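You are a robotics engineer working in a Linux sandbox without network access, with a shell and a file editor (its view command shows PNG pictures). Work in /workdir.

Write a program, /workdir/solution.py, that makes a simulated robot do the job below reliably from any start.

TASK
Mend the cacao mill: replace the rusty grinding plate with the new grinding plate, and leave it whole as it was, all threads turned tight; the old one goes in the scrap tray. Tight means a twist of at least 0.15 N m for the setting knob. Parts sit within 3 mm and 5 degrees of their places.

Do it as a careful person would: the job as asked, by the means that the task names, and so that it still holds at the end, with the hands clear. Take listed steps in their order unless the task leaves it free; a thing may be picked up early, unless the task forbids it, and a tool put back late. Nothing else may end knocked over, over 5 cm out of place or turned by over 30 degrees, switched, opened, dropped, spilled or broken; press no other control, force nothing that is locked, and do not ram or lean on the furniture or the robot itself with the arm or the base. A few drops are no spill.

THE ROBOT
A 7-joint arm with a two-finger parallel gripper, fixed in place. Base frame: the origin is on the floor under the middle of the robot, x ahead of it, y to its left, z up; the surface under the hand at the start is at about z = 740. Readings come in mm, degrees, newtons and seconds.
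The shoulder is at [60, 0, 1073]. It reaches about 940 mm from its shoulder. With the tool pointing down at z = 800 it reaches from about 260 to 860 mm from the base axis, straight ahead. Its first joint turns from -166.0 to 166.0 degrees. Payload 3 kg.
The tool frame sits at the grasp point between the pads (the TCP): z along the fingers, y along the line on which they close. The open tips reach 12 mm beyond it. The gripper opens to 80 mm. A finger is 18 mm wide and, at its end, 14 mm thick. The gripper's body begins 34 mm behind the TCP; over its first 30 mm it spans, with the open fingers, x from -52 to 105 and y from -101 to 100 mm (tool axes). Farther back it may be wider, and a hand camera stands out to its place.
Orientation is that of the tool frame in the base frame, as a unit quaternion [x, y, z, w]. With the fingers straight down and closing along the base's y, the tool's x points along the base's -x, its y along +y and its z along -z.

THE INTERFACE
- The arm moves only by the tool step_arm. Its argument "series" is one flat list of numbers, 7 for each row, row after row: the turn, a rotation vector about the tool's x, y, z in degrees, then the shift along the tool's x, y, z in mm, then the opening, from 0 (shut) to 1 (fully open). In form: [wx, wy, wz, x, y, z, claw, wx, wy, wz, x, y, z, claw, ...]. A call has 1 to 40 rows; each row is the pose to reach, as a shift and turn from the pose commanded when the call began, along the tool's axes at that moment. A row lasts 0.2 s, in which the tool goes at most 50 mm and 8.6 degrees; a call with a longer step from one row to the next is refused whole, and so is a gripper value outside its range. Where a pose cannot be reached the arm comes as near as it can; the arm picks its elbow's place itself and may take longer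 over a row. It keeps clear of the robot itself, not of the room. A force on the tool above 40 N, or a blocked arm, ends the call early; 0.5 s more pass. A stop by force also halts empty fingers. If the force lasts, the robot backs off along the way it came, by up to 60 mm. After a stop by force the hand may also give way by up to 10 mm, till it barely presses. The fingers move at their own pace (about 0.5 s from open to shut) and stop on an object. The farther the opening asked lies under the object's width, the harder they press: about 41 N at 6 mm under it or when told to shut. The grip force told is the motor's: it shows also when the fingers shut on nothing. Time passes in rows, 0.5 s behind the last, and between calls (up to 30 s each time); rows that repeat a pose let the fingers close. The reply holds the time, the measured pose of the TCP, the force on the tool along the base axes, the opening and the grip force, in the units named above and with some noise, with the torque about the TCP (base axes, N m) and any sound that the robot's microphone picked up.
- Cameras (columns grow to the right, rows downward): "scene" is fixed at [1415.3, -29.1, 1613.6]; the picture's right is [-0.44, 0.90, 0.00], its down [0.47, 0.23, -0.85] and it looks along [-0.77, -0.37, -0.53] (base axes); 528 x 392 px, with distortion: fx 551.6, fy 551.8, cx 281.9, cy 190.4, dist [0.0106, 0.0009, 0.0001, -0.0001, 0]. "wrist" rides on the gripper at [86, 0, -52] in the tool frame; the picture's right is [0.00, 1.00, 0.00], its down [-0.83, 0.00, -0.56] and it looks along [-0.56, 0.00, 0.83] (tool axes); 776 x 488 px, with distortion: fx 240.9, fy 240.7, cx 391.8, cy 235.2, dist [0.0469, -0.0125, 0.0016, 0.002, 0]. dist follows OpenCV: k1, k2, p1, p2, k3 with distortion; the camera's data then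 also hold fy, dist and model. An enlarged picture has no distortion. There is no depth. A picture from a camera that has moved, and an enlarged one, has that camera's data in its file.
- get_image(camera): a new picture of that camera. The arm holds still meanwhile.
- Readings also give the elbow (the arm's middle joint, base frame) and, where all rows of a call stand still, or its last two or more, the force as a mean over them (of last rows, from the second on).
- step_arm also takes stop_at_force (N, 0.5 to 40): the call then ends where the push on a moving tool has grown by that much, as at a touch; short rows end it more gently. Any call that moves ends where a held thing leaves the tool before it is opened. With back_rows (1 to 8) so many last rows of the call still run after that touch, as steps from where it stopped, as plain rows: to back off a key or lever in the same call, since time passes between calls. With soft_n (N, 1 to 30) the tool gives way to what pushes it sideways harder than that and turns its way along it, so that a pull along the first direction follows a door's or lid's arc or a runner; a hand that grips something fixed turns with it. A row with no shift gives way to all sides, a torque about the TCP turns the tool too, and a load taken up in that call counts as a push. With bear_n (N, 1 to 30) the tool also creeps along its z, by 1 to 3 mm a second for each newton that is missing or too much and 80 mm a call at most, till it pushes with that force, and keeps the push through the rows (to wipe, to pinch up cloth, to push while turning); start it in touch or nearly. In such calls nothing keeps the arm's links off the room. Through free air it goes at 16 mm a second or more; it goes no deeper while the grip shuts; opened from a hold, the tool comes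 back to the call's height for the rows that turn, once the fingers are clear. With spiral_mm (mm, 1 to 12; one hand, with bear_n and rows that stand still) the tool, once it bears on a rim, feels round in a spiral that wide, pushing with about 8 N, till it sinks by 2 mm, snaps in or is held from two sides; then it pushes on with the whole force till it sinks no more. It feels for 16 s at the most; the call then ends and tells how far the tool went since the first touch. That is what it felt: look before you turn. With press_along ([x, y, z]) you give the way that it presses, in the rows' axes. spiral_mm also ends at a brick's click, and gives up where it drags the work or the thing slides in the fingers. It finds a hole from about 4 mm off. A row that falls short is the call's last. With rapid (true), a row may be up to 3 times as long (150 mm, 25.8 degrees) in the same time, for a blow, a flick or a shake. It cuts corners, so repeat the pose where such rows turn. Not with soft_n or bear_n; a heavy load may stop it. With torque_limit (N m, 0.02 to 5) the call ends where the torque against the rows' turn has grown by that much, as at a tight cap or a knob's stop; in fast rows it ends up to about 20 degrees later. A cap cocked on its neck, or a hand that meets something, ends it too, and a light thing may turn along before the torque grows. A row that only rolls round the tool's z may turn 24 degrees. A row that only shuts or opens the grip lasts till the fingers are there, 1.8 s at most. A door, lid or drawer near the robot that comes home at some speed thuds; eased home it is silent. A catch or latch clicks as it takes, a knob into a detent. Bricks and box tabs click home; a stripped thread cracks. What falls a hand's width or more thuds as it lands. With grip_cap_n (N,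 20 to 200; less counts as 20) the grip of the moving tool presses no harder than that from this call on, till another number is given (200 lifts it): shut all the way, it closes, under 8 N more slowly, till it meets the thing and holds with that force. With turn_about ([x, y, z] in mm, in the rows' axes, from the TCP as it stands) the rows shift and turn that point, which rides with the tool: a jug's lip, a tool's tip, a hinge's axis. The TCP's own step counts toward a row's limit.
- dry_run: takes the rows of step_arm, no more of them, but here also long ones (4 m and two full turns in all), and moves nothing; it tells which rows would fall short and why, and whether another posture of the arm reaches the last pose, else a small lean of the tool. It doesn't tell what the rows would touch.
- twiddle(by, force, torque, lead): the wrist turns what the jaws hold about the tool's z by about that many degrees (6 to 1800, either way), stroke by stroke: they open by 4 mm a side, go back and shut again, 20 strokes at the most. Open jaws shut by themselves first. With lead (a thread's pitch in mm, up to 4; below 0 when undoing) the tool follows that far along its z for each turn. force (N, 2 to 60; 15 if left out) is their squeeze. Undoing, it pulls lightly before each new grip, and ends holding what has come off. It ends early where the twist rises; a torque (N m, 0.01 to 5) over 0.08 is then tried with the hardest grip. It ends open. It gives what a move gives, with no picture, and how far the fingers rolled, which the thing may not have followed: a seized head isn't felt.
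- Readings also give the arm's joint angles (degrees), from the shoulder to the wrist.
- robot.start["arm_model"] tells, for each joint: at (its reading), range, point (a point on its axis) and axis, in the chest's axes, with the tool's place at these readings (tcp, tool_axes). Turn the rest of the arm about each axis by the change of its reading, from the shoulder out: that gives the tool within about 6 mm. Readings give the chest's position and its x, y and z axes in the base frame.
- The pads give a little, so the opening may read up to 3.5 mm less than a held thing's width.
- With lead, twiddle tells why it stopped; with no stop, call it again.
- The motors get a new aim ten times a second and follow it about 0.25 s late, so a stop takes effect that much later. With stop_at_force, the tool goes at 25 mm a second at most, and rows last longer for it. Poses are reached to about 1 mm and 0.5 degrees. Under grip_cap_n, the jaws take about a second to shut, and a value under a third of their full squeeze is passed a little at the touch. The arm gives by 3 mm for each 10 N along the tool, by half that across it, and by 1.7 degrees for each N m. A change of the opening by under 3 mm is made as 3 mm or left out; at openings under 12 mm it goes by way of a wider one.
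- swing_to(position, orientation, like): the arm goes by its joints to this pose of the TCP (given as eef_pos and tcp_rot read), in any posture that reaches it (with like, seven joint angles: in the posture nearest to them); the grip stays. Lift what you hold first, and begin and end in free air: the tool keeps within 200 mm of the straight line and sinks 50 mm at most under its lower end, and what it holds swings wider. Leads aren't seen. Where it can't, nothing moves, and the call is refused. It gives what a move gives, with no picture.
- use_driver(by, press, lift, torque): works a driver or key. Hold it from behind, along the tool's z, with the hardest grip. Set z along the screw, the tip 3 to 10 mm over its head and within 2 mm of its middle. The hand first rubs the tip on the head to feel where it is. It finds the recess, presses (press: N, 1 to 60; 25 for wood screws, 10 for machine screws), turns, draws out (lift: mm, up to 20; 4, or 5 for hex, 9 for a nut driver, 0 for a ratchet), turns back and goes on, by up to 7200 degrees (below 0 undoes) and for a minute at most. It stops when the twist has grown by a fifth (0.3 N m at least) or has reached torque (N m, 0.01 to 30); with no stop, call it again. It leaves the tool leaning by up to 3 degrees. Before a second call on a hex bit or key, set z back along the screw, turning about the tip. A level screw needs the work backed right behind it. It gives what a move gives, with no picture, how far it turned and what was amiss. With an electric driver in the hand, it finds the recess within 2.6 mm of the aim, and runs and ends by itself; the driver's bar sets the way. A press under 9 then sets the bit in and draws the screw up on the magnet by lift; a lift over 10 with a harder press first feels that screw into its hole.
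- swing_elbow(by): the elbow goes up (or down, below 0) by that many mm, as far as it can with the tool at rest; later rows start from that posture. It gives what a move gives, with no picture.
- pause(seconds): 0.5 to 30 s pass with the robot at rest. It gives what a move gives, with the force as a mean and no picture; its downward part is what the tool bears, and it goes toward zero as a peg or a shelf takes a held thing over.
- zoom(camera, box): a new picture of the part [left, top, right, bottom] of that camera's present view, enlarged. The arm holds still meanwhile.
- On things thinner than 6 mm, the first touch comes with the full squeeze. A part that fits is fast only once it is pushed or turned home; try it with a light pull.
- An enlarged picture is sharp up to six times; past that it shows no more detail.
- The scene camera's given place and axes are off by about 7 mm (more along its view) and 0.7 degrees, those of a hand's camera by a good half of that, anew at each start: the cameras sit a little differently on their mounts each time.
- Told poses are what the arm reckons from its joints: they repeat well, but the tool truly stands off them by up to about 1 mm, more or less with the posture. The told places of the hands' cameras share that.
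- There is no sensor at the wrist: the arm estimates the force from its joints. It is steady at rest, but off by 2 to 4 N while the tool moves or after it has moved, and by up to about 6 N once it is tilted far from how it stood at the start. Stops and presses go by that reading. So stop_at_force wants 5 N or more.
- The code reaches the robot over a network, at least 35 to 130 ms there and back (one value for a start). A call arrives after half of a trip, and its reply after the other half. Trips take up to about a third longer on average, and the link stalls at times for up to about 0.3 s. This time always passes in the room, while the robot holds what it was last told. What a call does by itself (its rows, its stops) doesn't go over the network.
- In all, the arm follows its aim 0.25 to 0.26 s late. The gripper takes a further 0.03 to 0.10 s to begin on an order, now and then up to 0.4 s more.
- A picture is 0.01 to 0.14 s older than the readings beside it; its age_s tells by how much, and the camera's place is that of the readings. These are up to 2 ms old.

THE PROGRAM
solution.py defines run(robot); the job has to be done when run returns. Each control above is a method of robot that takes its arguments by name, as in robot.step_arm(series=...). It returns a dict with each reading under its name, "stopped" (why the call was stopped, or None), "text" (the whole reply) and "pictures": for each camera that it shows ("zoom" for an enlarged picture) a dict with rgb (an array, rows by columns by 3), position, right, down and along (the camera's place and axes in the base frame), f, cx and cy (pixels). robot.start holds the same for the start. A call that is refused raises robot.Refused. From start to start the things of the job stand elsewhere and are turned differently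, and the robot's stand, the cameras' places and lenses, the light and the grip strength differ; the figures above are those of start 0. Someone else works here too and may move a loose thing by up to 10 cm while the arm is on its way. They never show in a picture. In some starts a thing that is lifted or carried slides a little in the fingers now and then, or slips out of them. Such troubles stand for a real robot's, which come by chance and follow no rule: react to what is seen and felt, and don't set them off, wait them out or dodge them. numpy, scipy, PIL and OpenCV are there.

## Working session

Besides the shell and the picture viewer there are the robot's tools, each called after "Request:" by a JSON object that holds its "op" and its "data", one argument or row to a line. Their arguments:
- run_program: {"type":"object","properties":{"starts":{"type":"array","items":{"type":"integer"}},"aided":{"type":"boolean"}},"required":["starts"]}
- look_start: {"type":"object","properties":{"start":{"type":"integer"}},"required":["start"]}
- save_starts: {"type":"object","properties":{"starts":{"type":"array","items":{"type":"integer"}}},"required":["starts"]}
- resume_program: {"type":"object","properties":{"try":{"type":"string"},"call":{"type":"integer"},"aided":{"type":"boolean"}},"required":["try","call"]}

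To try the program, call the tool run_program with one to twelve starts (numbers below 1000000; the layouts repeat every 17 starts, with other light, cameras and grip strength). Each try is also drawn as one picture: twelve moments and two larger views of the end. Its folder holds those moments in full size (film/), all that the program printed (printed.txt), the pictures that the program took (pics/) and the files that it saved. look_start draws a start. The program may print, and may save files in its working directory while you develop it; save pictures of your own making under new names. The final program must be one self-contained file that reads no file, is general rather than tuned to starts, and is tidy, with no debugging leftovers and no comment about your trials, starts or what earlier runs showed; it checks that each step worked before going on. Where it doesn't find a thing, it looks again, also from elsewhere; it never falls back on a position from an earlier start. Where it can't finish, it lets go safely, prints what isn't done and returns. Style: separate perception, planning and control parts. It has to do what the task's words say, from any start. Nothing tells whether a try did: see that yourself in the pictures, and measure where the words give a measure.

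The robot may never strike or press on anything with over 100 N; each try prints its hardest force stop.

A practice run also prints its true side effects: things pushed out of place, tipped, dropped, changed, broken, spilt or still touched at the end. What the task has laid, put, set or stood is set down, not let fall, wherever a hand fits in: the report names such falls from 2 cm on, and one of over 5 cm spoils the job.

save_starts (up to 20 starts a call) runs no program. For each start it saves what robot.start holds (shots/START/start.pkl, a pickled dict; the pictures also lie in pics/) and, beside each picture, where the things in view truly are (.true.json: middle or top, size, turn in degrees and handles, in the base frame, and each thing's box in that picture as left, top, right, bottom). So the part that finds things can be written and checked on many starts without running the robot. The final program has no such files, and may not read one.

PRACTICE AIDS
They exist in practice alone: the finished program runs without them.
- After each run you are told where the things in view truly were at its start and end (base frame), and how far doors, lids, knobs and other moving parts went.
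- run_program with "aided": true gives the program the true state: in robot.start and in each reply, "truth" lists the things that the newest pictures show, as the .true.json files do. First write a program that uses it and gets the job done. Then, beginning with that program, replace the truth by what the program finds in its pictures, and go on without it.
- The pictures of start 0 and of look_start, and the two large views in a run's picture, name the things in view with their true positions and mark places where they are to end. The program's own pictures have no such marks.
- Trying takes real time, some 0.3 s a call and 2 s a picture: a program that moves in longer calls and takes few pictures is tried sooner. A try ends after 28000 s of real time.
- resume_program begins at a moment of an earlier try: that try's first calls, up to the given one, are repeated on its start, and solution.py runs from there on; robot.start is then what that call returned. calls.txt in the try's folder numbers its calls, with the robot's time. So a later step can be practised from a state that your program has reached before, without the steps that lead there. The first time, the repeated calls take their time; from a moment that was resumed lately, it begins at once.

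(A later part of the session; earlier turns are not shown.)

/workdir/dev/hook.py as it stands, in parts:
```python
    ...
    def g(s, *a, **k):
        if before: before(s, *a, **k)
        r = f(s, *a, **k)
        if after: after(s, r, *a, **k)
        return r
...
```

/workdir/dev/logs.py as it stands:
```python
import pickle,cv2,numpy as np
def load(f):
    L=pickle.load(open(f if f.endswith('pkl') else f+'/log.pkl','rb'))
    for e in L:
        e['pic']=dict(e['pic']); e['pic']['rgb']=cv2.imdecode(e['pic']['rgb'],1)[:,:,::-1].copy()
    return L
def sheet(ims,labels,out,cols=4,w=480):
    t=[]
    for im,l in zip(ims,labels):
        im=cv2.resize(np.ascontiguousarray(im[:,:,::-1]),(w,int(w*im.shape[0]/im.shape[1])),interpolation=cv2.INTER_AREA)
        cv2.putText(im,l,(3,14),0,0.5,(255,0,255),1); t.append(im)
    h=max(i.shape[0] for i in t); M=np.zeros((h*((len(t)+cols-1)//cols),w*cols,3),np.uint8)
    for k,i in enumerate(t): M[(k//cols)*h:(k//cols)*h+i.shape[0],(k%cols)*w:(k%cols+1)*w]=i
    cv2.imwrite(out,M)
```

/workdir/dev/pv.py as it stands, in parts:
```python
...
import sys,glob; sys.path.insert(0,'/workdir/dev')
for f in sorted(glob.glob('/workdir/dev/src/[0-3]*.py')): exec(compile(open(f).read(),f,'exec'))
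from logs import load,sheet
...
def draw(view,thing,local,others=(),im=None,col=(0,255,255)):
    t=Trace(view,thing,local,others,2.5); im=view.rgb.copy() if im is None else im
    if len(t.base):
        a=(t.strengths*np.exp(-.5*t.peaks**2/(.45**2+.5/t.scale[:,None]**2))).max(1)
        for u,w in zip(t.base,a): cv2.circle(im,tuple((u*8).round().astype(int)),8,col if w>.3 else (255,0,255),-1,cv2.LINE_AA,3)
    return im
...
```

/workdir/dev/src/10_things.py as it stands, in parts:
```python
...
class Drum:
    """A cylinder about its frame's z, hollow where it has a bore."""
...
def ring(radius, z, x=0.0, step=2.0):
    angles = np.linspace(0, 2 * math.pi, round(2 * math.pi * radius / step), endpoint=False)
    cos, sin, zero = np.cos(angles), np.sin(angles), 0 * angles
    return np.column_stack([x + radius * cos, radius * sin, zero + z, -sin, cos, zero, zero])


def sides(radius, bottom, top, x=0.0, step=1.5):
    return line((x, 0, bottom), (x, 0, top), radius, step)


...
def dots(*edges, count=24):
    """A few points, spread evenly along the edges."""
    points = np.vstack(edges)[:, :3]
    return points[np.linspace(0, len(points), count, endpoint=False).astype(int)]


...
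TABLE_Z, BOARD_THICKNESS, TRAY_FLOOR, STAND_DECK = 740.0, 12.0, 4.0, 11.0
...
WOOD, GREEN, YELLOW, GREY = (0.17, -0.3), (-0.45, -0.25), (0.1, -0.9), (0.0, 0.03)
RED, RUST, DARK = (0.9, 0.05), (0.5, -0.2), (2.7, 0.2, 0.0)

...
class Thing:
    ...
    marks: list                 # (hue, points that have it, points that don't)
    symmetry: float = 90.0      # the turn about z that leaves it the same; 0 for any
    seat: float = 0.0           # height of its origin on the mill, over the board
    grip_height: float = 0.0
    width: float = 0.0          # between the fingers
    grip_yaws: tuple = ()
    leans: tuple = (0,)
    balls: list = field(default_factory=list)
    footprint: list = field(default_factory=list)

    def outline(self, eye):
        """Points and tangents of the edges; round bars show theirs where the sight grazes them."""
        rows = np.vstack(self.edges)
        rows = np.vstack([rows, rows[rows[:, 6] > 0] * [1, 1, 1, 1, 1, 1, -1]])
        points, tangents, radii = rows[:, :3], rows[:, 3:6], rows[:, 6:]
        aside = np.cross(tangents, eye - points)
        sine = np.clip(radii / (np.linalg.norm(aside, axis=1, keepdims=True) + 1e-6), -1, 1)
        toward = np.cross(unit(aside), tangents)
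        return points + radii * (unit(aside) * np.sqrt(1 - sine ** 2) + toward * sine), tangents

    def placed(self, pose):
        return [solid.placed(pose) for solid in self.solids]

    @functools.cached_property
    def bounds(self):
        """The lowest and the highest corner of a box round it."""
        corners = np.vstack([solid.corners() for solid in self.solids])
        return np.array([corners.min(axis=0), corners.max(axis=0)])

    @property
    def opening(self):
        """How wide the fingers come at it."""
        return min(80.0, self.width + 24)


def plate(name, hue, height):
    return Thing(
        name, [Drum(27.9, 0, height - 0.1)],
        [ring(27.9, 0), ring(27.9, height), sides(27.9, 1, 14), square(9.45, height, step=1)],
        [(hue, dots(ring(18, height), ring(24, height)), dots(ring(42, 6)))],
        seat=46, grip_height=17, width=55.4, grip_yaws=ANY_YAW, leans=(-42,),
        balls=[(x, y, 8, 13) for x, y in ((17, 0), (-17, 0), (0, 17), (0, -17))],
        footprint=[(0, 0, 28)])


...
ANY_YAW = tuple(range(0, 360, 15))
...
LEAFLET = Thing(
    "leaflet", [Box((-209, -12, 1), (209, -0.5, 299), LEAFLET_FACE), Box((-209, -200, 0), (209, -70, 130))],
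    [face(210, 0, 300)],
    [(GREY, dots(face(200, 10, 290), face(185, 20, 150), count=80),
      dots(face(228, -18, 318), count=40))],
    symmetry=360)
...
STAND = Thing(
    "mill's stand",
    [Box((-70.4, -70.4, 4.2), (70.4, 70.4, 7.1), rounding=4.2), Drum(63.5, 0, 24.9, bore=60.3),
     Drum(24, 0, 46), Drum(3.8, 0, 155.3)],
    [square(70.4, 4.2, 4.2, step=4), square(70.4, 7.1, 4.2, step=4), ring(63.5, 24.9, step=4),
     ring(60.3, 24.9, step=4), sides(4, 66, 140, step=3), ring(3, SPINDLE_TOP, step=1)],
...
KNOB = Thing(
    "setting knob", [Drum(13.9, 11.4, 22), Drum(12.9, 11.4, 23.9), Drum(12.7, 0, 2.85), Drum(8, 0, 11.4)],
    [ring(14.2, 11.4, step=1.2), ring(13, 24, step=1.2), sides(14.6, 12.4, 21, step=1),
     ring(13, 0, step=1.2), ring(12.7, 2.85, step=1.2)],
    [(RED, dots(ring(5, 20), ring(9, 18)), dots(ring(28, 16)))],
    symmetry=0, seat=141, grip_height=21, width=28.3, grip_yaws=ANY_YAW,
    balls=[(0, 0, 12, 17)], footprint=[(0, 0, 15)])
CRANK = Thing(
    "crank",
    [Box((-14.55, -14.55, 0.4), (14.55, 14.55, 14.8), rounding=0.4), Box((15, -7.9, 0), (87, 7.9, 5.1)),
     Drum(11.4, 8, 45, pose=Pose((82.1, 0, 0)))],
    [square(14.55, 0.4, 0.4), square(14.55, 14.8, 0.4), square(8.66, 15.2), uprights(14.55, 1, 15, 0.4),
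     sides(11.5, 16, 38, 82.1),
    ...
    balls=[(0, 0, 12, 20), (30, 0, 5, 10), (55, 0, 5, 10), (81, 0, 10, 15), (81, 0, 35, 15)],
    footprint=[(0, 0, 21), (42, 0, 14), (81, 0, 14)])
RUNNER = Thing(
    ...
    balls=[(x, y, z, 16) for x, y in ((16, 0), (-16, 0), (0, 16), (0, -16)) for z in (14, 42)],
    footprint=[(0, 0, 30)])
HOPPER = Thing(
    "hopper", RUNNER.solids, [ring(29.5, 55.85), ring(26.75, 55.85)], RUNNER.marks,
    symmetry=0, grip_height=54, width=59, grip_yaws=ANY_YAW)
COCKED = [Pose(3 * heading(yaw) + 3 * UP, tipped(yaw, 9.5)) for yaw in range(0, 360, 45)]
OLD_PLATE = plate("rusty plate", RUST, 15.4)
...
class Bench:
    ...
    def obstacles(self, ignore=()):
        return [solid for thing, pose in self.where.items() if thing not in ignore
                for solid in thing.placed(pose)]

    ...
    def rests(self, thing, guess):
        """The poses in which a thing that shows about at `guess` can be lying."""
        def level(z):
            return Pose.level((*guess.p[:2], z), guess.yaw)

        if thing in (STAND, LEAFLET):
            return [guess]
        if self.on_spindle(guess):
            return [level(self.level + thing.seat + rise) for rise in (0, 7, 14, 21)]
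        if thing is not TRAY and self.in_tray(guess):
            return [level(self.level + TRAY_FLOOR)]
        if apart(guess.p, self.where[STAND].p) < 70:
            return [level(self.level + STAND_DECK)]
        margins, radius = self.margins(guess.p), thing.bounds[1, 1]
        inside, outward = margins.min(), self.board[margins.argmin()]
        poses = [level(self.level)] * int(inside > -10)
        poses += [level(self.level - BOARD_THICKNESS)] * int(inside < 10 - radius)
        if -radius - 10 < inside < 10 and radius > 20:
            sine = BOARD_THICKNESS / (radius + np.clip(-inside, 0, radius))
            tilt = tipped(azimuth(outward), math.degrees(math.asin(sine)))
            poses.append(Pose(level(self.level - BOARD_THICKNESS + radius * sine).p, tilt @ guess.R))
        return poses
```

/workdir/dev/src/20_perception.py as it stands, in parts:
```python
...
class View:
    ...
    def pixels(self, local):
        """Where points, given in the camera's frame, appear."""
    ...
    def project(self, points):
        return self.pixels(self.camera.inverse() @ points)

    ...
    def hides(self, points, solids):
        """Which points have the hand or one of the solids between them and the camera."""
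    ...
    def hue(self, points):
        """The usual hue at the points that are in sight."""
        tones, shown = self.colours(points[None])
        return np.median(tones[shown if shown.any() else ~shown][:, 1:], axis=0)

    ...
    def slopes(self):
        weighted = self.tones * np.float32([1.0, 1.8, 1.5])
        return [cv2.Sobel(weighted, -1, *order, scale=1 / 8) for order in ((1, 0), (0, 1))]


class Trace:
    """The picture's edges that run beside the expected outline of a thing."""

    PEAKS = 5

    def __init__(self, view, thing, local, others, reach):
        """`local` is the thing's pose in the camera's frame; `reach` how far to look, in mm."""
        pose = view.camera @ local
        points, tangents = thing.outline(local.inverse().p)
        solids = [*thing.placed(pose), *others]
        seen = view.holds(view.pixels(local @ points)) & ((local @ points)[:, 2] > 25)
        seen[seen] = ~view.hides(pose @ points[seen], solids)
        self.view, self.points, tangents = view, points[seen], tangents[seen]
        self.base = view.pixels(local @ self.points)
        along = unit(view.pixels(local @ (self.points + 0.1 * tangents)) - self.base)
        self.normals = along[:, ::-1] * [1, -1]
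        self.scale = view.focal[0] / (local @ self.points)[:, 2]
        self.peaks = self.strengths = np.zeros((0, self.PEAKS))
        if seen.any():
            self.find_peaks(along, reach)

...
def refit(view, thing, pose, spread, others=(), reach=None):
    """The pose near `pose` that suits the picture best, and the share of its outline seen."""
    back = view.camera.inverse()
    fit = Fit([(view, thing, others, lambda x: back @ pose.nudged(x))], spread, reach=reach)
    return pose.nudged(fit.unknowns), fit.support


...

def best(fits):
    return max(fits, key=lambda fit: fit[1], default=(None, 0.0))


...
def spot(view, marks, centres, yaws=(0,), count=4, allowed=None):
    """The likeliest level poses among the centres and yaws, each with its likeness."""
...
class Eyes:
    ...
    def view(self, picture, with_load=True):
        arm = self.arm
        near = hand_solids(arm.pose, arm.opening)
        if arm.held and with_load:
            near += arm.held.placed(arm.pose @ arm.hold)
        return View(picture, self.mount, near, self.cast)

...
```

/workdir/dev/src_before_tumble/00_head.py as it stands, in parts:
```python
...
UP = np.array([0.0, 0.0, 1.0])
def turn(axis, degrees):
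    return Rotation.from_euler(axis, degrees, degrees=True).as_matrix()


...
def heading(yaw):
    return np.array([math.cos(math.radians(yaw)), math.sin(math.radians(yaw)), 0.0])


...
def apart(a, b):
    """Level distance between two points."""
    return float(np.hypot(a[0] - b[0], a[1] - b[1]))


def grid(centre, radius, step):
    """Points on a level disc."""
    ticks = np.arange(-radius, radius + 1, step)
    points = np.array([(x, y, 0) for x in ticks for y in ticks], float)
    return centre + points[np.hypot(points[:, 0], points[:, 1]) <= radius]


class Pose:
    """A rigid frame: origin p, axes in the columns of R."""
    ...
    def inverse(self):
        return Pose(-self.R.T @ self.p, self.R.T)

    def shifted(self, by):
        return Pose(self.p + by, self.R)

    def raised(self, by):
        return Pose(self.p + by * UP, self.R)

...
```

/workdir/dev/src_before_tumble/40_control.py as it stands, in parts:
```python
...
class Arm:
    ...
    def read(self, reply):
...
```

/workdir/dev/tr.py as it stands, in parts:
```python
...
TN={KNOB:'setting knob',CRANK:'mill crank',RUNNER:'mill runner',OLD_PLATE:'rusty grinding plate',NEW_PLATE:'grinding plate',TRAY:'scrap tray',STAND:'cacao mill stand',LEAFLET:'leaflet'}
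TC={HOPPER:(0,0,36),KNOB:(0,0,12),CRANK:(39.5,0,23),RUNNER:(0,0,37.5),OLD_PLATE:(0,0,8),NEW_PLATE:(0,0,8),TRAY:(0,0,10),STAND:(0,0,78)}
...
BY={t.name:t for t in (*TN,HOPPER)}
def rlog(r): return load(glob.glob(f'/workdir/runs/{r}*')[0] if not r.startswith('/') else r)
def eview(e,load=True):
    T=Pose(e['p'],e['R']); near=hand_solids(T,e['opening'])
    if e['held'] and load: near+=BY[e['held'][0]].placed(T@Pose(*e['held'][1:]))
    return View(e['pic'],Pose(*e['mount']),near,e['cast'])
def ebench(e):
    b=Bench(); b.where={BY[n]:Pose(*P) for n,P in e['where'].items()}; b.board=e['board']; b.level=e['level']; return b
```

View /tmp/a.png

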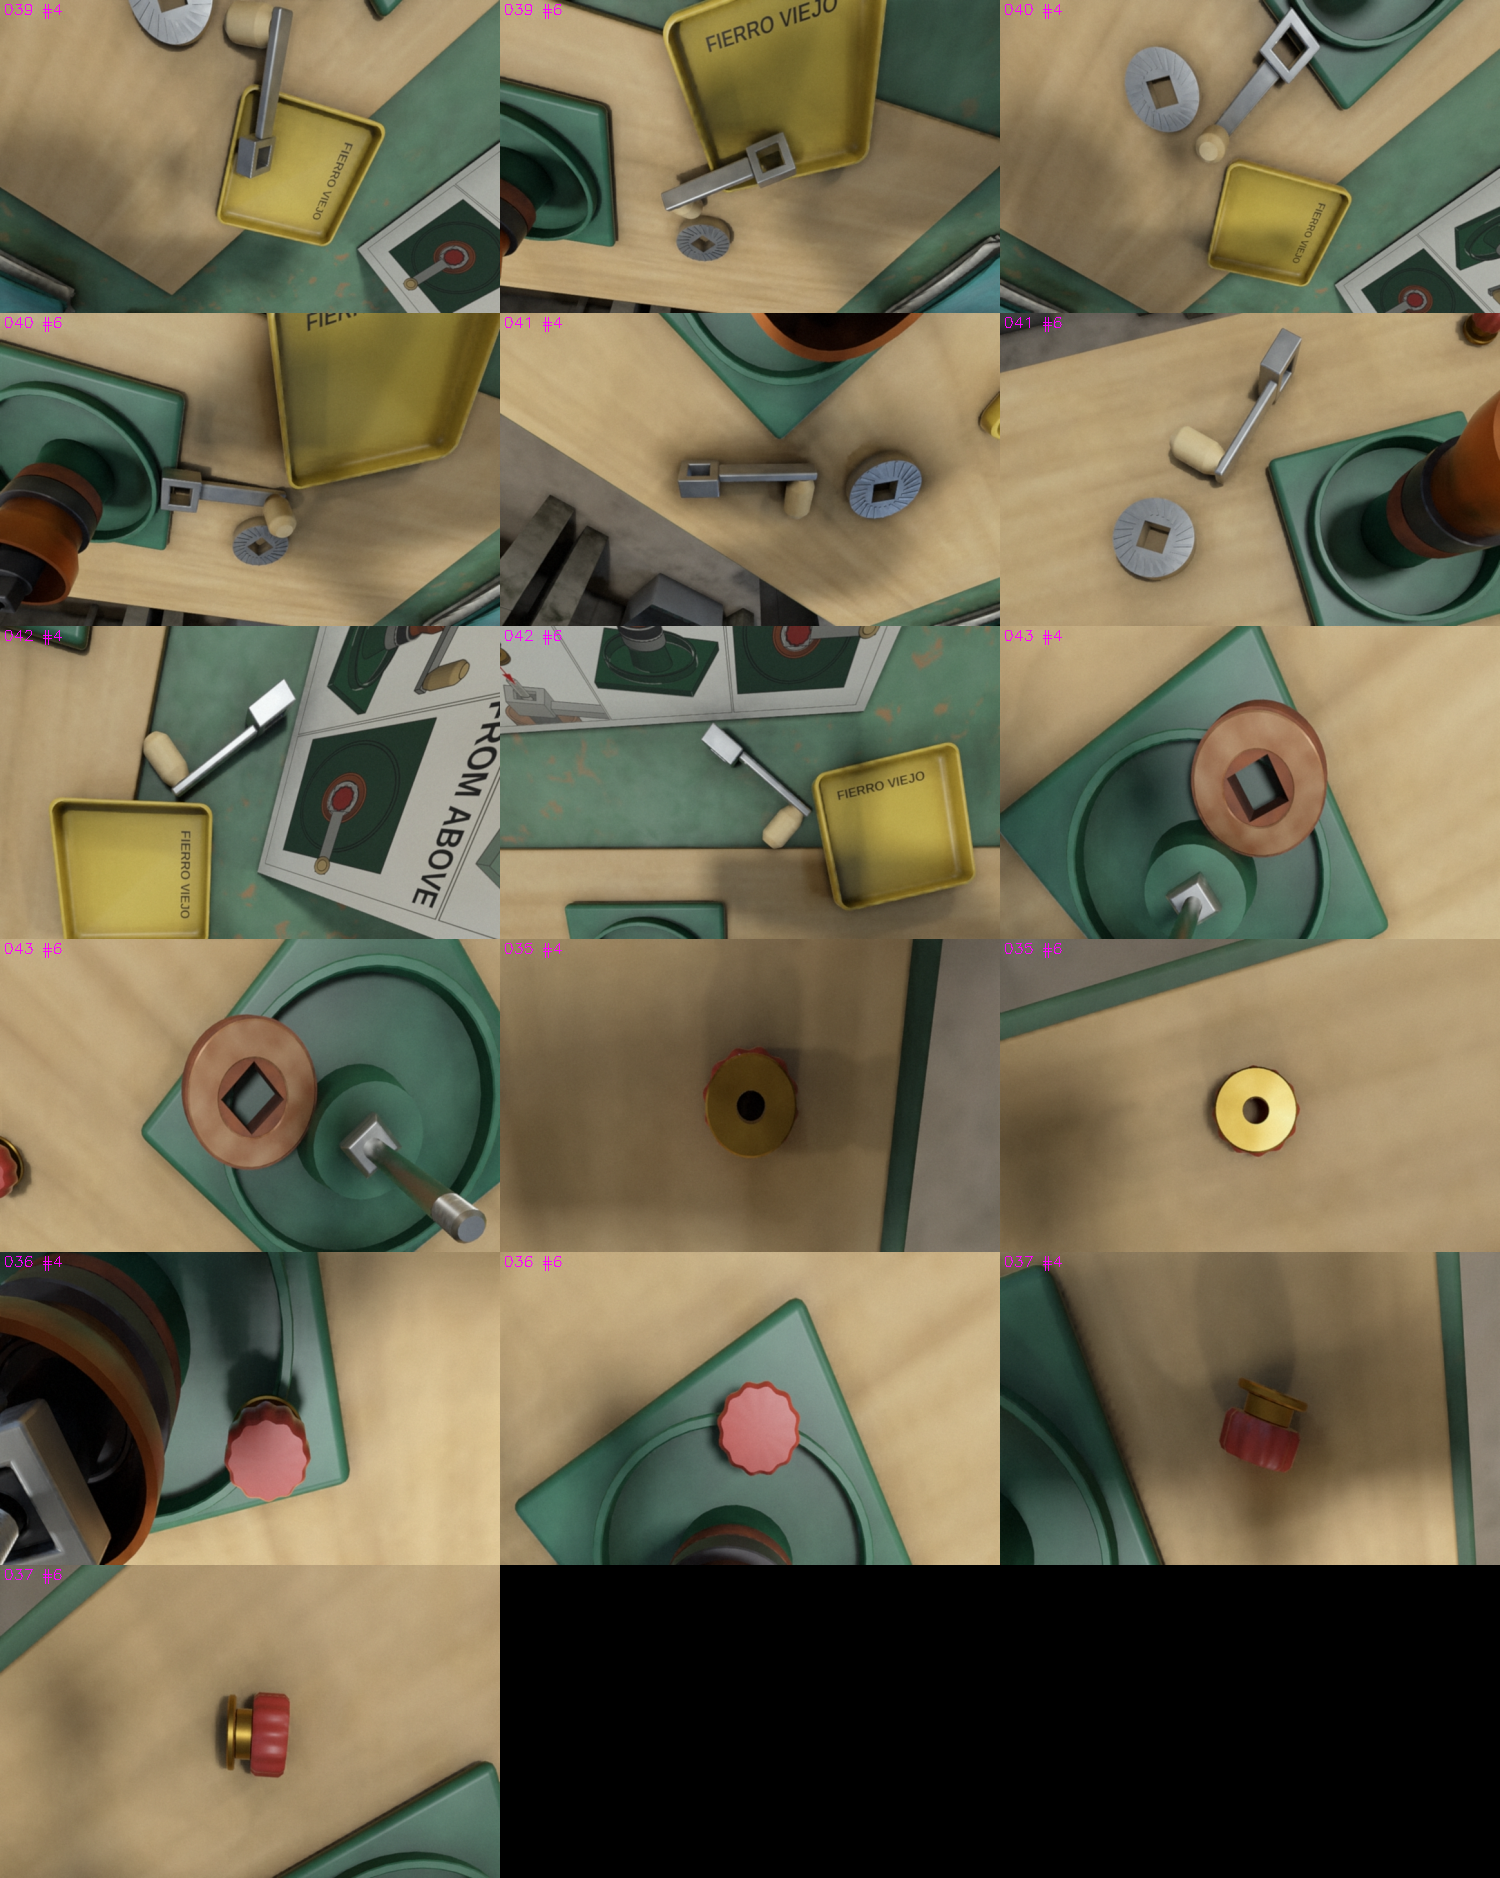

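```bash
cd /workdir/dev; python - <<'E'
def sub(f,a,b):
    p='/workdir/dev/src/'+f; s=open(p).read(); assert s.count(a)==1,(f,a,s.count(a)); open(p,'w').write(s.replace(a,b))
sub('10_things.py','''    footprint: list = field(default_factory=list)
''','''    footprint: list = field(default_factory=list)
    tumbles: tuple = ((), ())   # the pitches and the rolls at which it may lie after a fall
''')
sub('10_things.py','''    @functools.cached_property
    def bounds(self):
        """The lowest and the highest corner of a box round it."""
        corners = np.vstack([solid.corners() for solid in self.solids])
        return np.array([corners.min(axis=0), corners.max(axis=0)])
''','''    def bottom(self, pose):
        """The height of its lowest point."""
        return (pose @ self.corners)[:, 2].min()

    @functools.cached_property
    def corners(self):
        return np.vstack([solid.corners() for solid in self.solids])

    @property
    def bounds(self):
        """The lowest and the highest corner of a box round it."""
        return np.array([self.corners.min(axis=0), self.corners.max(axis=0)])
''')
sub('10_things.py','''        footprint=[(0, 0, 28)])''','''        footprint=[(0, 0, 28)], tumbles=(range(0, 76, 15), (0,)))''')
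sub('10_things.py','''footprint=[(0, 0, 15)])''','''footprint=[(0, 0, 15)], tumbles=(range(0, 181, 15), (0,)))''')
sub('10_things.py','''(81, 0, 14)])''','''(81, 0, 14)],
    tumbles=((-25, -8, 8, 25), range(-135, 136, 15)))''')
sub('10_things.py','''    footprint=[(0, 0, 30)])''','''    footprint=[(0, 0, 30)], tumbles=(range(0, 41, 10), (0,)))''')
sub('10_things.py','''COCKED = [''','''TOPPLED = Thing(
    "toppled hopper", [Drum(21.7, 16, 40, bore=19), Drum(25, 36, 48, bore=22), Drum(29.2, 47, 55.8, bore=26.75)],
    [*HOPPER.edges, ring(22, 16), sides(22, 16, 24), sides(23, 26, 30), sides(25, 34, 37),
     sides(28, 41, 44), sides(29.5, 47, 56)],
    [(COPPER, dots(ring(6, 30), ring(14, 30)), dots(ring(52, 20)))],
    symmetry=0, grip_height=50, width=59, grip_yaws=ANY_YAW, tumbles=(range(50, 131, 10), (0,)))
COCKED = [''')
sub('10_things.py','''RED, RUST, DARK = (0.9, 0.05), (0.5, -0.2), (2.7, 0.2, 0.0)''','''RED, RUST, COPPER, DARK = (0.9, 0.05), (0.5, -0.2), (0.65, -0.5), (2.7, 0.2, 0.0)''')
sub('10_things.py','''            poses.append(Pose(level(self.level - BOARD_THICKNESS + radius * sine).p, tilt @ guess.R))
        return poses
''','''            poses.append(Pose(level(self.level - BOARD_THICKNESS + radius * sine).p, tilt @ guess.R))
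        return poses

    def tumbles(self, thing, point):
        """The poses in which a fallen thing can lie or lean, with its middle over a point."""
        floor = self.rests(thing, Pose(point))[0].p[2]
        middle, poses = thing.bounds.mean(axis=0), []
        for angles in itertools.product(range(0, 360, 10), *thing.tumbles):
            R = turn("ZYX", angles)
            pose = Pose(point - R @ middle, R)
            poses.append(pose.raised(floor - thing.bottom(pose)))
        return poses
''')
sub('20_perception.py','''        return [cv2.Sobel(weighted, -1, *order, scale=1 / 8) for order in ((1, 0), (0, 1))]
''','''        return [cv2.Sobel(weighted, -1, *order, scale=1 / 8) for order in ((1, 0), (0, 1))]

    def edges_near(self, across, pixels):
        """A map of the edges that lie square to a direction, spread by so many pixels."""
        by_x, by_y = self.slopes
        cos, sin, _ = np.float32(heading(across))
        rise, run = (np.linalg.norm(by_x * a + by_y * b, axis=-1) for a, b in ((cos, sin), (-sin, cos)))
        strength = np.maximum(rise - 1.5 * run - 0.008, 0)
        strength = cv2.GaussianBlur(strength / (strength + 0.02), (0, 0), 1.0)
        return cv2.GaussianBlur(cv2.dilate(strength, np.ones((round(1.5 * pixels),) * 2)), (0, 0), pixels / 2)
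''')
sub('20_perception.py','''        if seen.any():
            self.find_peaks''','''        if reach and seen.any():
            self.find_peaks''')
sub('20_perception.py','''def best(fits):''','''def rummage(view, thing, poses, others, slack):
    """Like refit, for a thing that is within `slack` mm, level, of any of many poses."""
    middle, back = poses[0] @ thing.bounds.mean(axis=0), view.camera.inverse()
    shifts = grid(np.zeros(3), slack, 2.5)
    offsets = view.project(middle + shifts) - view.project(middle)
    scale = view.focal[0] / (back @ middle)[2]
    maps = np.array([view.edges_near(15 * k, 2 * scale) for k in range(12)])
    tries = []
    for pose in poses:
        trace = Trace(view, thing, back @ pose, (), reach=0)
        ways = np.round(np.degrees(np.arctan2(*trace.normals.T[::-1])) / 15).astype(int) % 12
        x, y = np.clip(trace.base[::2] + offsets[:, None], 0, view.size - 1).astype(int).T
        scores = (maps[ways[::2, None], y, x] - 0.2).sum(axis=0) / math.sqrt(len(x) + 20)
        tries.append((scores.max(), pose.shifted(shifts[scores.argmax()])))
    tries.sort(key=lambda attempt: -attempt[0])
    return best(refit(view, thing, pose, loose_spread(thing), others, reach=8) for _, pose in tries[:16])


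def loose_spread(thing):
    return (8, 8, 8, 7, 7, 7 * bool(thing.symmetry))


def best(fits):''')
E
cat > tfall.py <<'E'
from tr import *
import time
from multiprocessing import Pool
BY[LEAFLET.name]=LEAFLET
CASES={'032':TOPPLED,'033':TOPPLED,'034':TOPPLED,'035':KNOB,'036':KNOB,'037':KNOB,'038':KNOB,'039':CRANK,'040':CRANK,'041':CRANK,'042':CRANK,'043':OLD_PLATE,'045':OLD_PLATE}
TN[TOPPLED]='copper hopper'; TC[TOPPLED]=TC[HOPPER]
def one(a):
    r,k=a; th=CASES[r]; L=rlog(r); e=L[k]; w=L[k-1]; t=e['truth'][TN[th]]; c=np.array(t['centre'],float); b=ebench(e); others=b.obstacles()
    v=eview(w); yaws=range(0,360,10) if th is CRANK else (0,)
    gs=[g for g,_ in spot(v,th.marks,grid(np.r_[b.where[STAND].p[:2],b.level],260,5),yaws,count=12) if not v.hides(g.p[None]+15*UP,others)[0]]
    ds=[round(apart(g@th.bounds.mean(axis=0),c)) for g in gs[:5]]
    v=eview(e); t0=time.time(); rng=np.random.default_rng(k)
    p,s=rummage(v,th,b.tumbles(th,c+[*rng.uniform(-14,14,2),0]),others,35)
    return f"{r} #{k} {th.name[:7]} spots {ds} err {(p@TC[th]-c).round()} tilt {p.tilt:.0f}/{t['tilt']} sup {s:.2f} hue {v.hue(p@th.marks[0][1])} {time.time()-t0:.0f}s", draw(v,th,v.camera.inverse()@p,others)
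if __name__=='__main__':
    with Pool(2) as P: res=P.map(one,[(r,k) for r in (sys.argv[1:] or CASES) for k in (2,4,6)],1)
    print('\n'.join(r[0] for r in res)); sheet([r[1] for r in res],[r[0][:7] for r in res],'/tmp/a.png',3 if len(res)<13 else 6,500 if len(res)<13 else 300)
E
export OMP_NUM_THREADS=1 OPENBLAS_NUM_THREADS=1; time python tfall.py
```

```text
032 #2 toppled spots [6, 22, 21, 183, 199] err [-0.  0. -1.] tilt 99/100 sup 0.56 hue [ 0.53 -0.58] 6s
032 #4 toppled spots [13, 24, 14, 36, 118] err [38. -9.  1.] tilt 104/100 sup 0.63 hue [ 0.19 -0.33] 6s
032 #6 toppled spots [20, 16, 33, 194, 205] err [ 0. -1. -0.] tilt 101/100 sup 0.58 hue [ 0.53 -0.58] 6s
033 #2 toppled spots [11, 18, 17, 98, 90] err [  5. -12.   2.] tilt 78/90 sup 0.62 hue [ 0.53 -0.6 ] 6s
033 #4 toppled spots [8, 17, 22, 98, 111] err [ -0. -12.   4.] tilt 80/90 sup 0.65 hue [ 0.56 -0.67] 6s
033 #6 toppled spots [1, 24, 25, 26, 140] err [-2.  1.  2.] tilt 85/90 sup 0.56 hue [ 0.6  -0.65] 6s
034 #2 toppled spots [16, 17, 12, 300, 85] err [-1.  0.  2.] tilt 97/95 sup 0.54 hue [ 0.49 -0.53] 6s
034 #4 toppled spots [16, 14, 179, 76, 65] err [-3. -1. -7.] tilt 94/95 sup 0.42 hue [ 0.49 -0.54] 6s
034 #6 toppled spots [16, 21, 38, 74, 68] err [  1. -25.  -1.] tilt 46/95 sup 0.70 hue [ 0.55 -0.66] 6s
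035 #2 setting spots [107, 128, 190, 89, 220] err [-1.  0. -2.] tilt 175/180 sup 0.75 hue [ 0.21 -0.68] 8s
035 #4 setting spots [245, 364, 329, 248, 198] err [-1.  0.  7.] tilt 179/180 sup 0.68 hue [ 0.32 -0.8 ] 8s
035 #6 setting spots [246, 248, 100, 119, 129] err [-0.  0. -2.] tilt 176/180 sup 0.77 hue [ 0.17 -0.59] 8s
036 #2 setting spots [5, 203, 89, 197, 67] err [ 0. -1.  7.] tilt 4/0 sup 0.67 hue [ 0.48 -0.06] 8s
036 #4 setting spots [9, 275, 246, 259, 279] err [-0. -0.  1.] tilt 0/0 sup 0.64 hue [ 0.48 -0.06] 8s
036 #6 setting spots [5, 316, 199, 256, 89] err [-1.  0.  2.] tilt 6/0 sup 0.65 hue [ 0.47 -0.06] 8s
037 #2 setting spots [6, 248, 118, 58, 139] err [ 0. -0.  0.] tilt 90/90 sup 0.68 hue [ 0.72 -0.15] 8s
037 #4 setting spots [6, 239, 172, 377, 119] err [ 0. -1.  0.] tilt 89/90 sup 0.60 hue [ 0.83 -0.11] 8s
037 #6 setting spots [6, 277, 370, 344, 167] err [ 1. -1.  0.] tilt 87/90 sup 0.55 hue [ 0.73 -0.11] 8s
038 #2 setting spots [8, 145, 58, 142, 117] err [-0. -1. -0.] tilt 90/90 sup 0.62 hue [ 0.68 -0.1 ] 8s
038 #4 setting spots [6, 211, 215, 205, 85] err [-0. -1.  0.] tilt 89/90 sup 0.61 hue [ 0.77 -0.1 ] 8s
038 #6 setting spots [11, 211, 226, 221, 235] err [-0. -2.  1.] tilt 90/90 sup 0.56 hue [ 0.73 -0.1 ] 9s
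039 #2 crank spots [155, 164, 239, 116, 15] err [-0.  1. -1.] tilt 130/128 sup 0.68 hue [ 0.04 -0.04] 52s
039 #4 crank spots [16, 159, 41, 140, 150] err [-0.  1. -1.] tilt 129/128 sup 0.66 hue [ 0.03 -0.02] 51s
039 #6 crank spots [424, 1, 448, 248, 266] err [  9. -14.  10.] tilt 37/128 sup 0.62 hue [ 0.06 -0.11] 54s
040 #2 crank spots [3, 183, 155, 233, 135] err [-0. -1. -1.] tilt 9/7 sup 0.72 hue [ 0.03 -0.04] 51s
040 #4 crank spots [2, 190, 160, 233, 177] err [ 0. -1. -6.] tilt 12/7 sup 0.67 hue [ 0.02 -0.03] 49s
040 #6 crank spots [4, 147, 186, 271, 155] err [ 1. -1.  2.] tilt 7/7 sup 0.76 hue [ 0.02 -0.02] 53s
041 #2 crank spots [187, 238, 212, 233, 185] err [-1.  0. -2.] tilt 94/90 sup 0.62 hue [ 0.05 -0.06] 50s
041 #4 crank spots [9, 28, 269, 220, 28] err [-1.  1.  1.] tilt 85/90 sup 0.62 hue [ 0.01 -0.  ] 53s
041 #6 crank spots [215, 181, 162, 147, 165] err [-2.  3.  0.] tilt 77/90 sup 0.57 hue [ 0.05 -0.06] 50s
042 #2 crank spots [393, 297, 281, 321, 345] err [1. 0. 0.] tilt 87/90 sup 0.73 hue [ 0.03 -0.05] 50s
042 #4 crank spots [208, 190, 48, 68, 85] err [ 1.  0. -1.] tilt 87/90 sup 0.71 hue [ 0.03 -0.05] 48s
042 #6 crank spots [204, 186, 124, 84, 233] err [ 1. -0. -2.] tilt 93/90 sup 0.71 hue [ 0.02 -0.05] 51s
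043 #2 rusty p spots [3, 79, 90, 109, 79] err [-1. -0.  1.] tilt 13/13 sup 0.83 hue [ 0.33 -0.32] 4s
043 #4 rusty p spots [8, 130, 120, 142, 183] err [ 0. -0.  0.] tilt 12/13 sup 0.82 hue [ 0.3  -0.31] 5s
043 #6 rusty p spots [8, 183, 157, 142, 179] err [-0. -1.  0.] tilt 13/13 sup 0.80 hue [ 0.31 -0.3 ] 5s
045 #2 rusty p spots [4, 86, 108, 166, 267] err [0. 0. 1.] tilt 1/0 sup 0.79 hue [ 0.27 -0.25] 5s
045 #4 rusty p spots [206, 239, 4, 378, 173] err [1. 0. 1.] tilt 5/0 sup 0.82 hue [ 0.22 -0.23] 5s
045 #6 rusty p spots [4, 170, 155, 191, 268] err [ 0.  0. -0.] tilt 2/0 sup 0.79 hue [ 0.3  -0.31] 5s
real	6m49.804s
user	13m27.936s
sys	0m1.668s
```

```bash
cd /workdir/dev; cat > tprof.py <<'E'
from tfall import *
ims=[]
for r,k in (('032',2),('034',2),('033',6),('032',6)):
    th=TOPPLED; e=rlog(r)[k]; t=e['truth'][TN[th]]; c=np.array(t['centre'],float); v=eview(e); b=ebench(e)
    ps=[Pose(c-R@TC[th],R) for R in (turn('ZY',(y,t['tilt'])) for y in range(0,360,6))]
    p,s=best(refit(v,th,p,(1,1,1,2,2,0),reach=3) for p in ps)
    ims.append(draw(v,th,v.camera.inverse()@p))
    out=[]
    for z in range(17,57,3):
        T=Thing('x',[Drum(1,0,1)],[sides(25,z-.6,z+.6,step=.6)],[]); tr=Trace(v,T,v.camera.inverse()@p,(),6)
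        cen=v.project(p@(0,0,z)); sg=np.sign(((tr.base-cen)*tr.normals).sum(1))
        out.append(np.median(25+sg*tr.peaks[:,0]))
    print(r,k,round(s,2),np.round(out,1))
sheet(ims,'abcd','/tmp/a.png',2,700)
E
python tprof.py
```

```text
032 2 0.53 [28.1 23.1 22.9 23.1 25.9 25.1 22.4 23.7 24.8 30.  29.9 29.9 29.9 29.9]
034 2 0.51 [22.8 23.  23.  23.1 28.5 28.9 26.6 27.8 24.8 29.4 29.3 29.4 29.4 29.3]
033 6 0.48 [23.5 23.4 23.4 23.9 25.1 26.3 27.4 28.6 29.3 29.1 29.  28.8 28.8 14.1]
032 6 0.58 [   21.6    19.7    19.7    24.     25.2    26.3 -1657.9    22.7    23.3    23.2    29.6    29.5    29.4    29.5]
```

View /tmp/a.png

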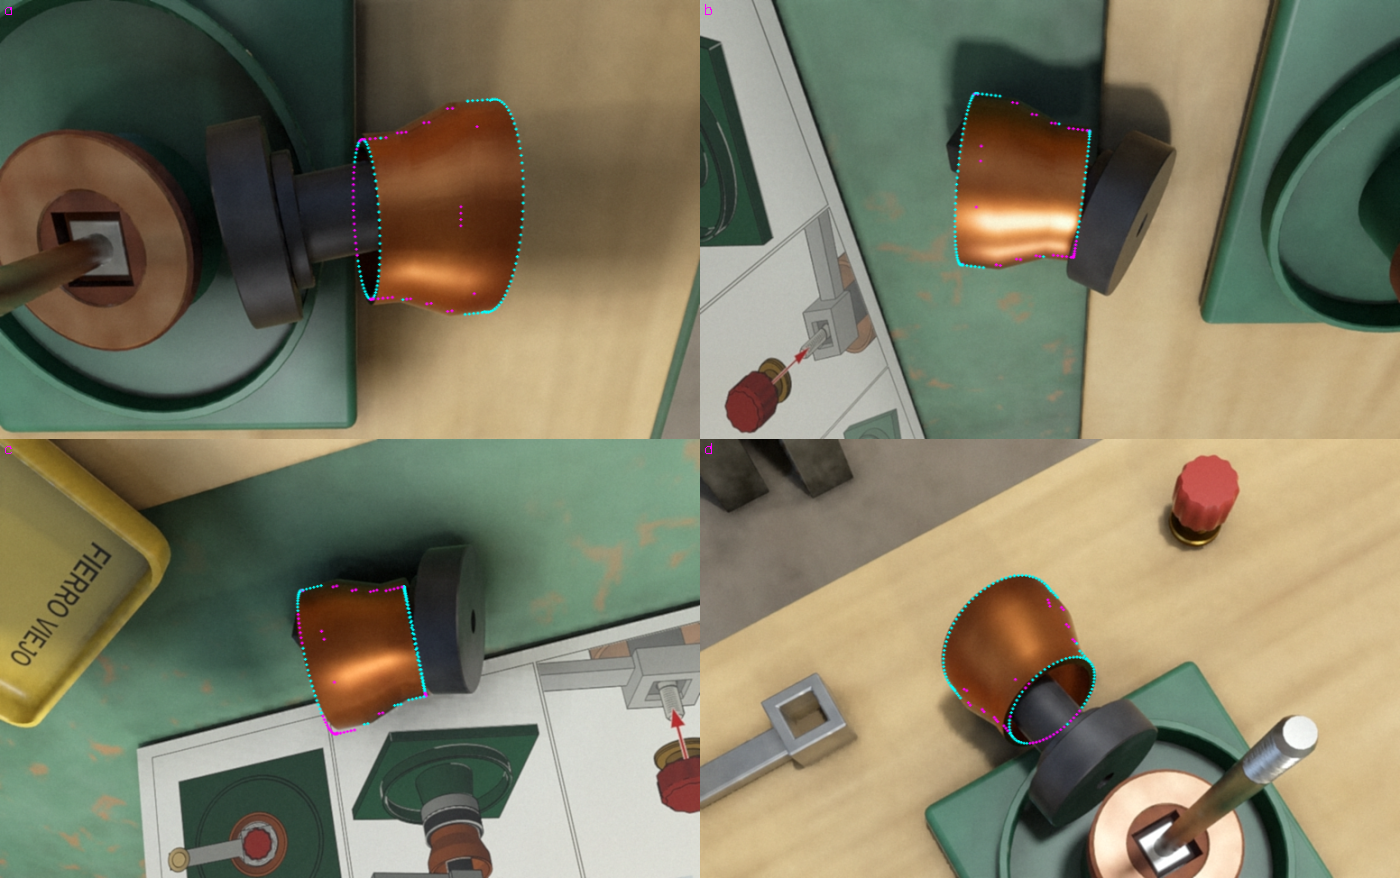

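```bash
cd /workdir; ls; wc -l dev/src/*.py; cat dev/build.sh; ls runs | tail -30
```

```text
dev
pics
runs
shots
solution.py
start0
  127 dev/src/00_head.py
  313 dev/src/10_things.py
  457 dev/src/20_perception.py
  303 dev/src/30_planning.py
  109 dev/src/40_control.py
  477 dev/src/50_task.py
 1786 total
cd /workdir; cat dev/src/*.py > solution.py; [ "$1" = dev ] && cat dev/hook.py >> solution.py; python -c "import solution" ; rm -f trace.txt; wc -l solution.py
022_start206
022_start207
022_start208
022_start209
022_start210
022_start211
022_start212
022_start213
022_start214
022_start218
026_start115
027_start115
028_start115
029_start115
030_start115
031_start115
032_start115
033_start115
034_start115
035_start115
036_start115
037_start115
038_start115
039_start115
040_start115
041_start115
042_start115
043_start115
044_start115
045_start115
```

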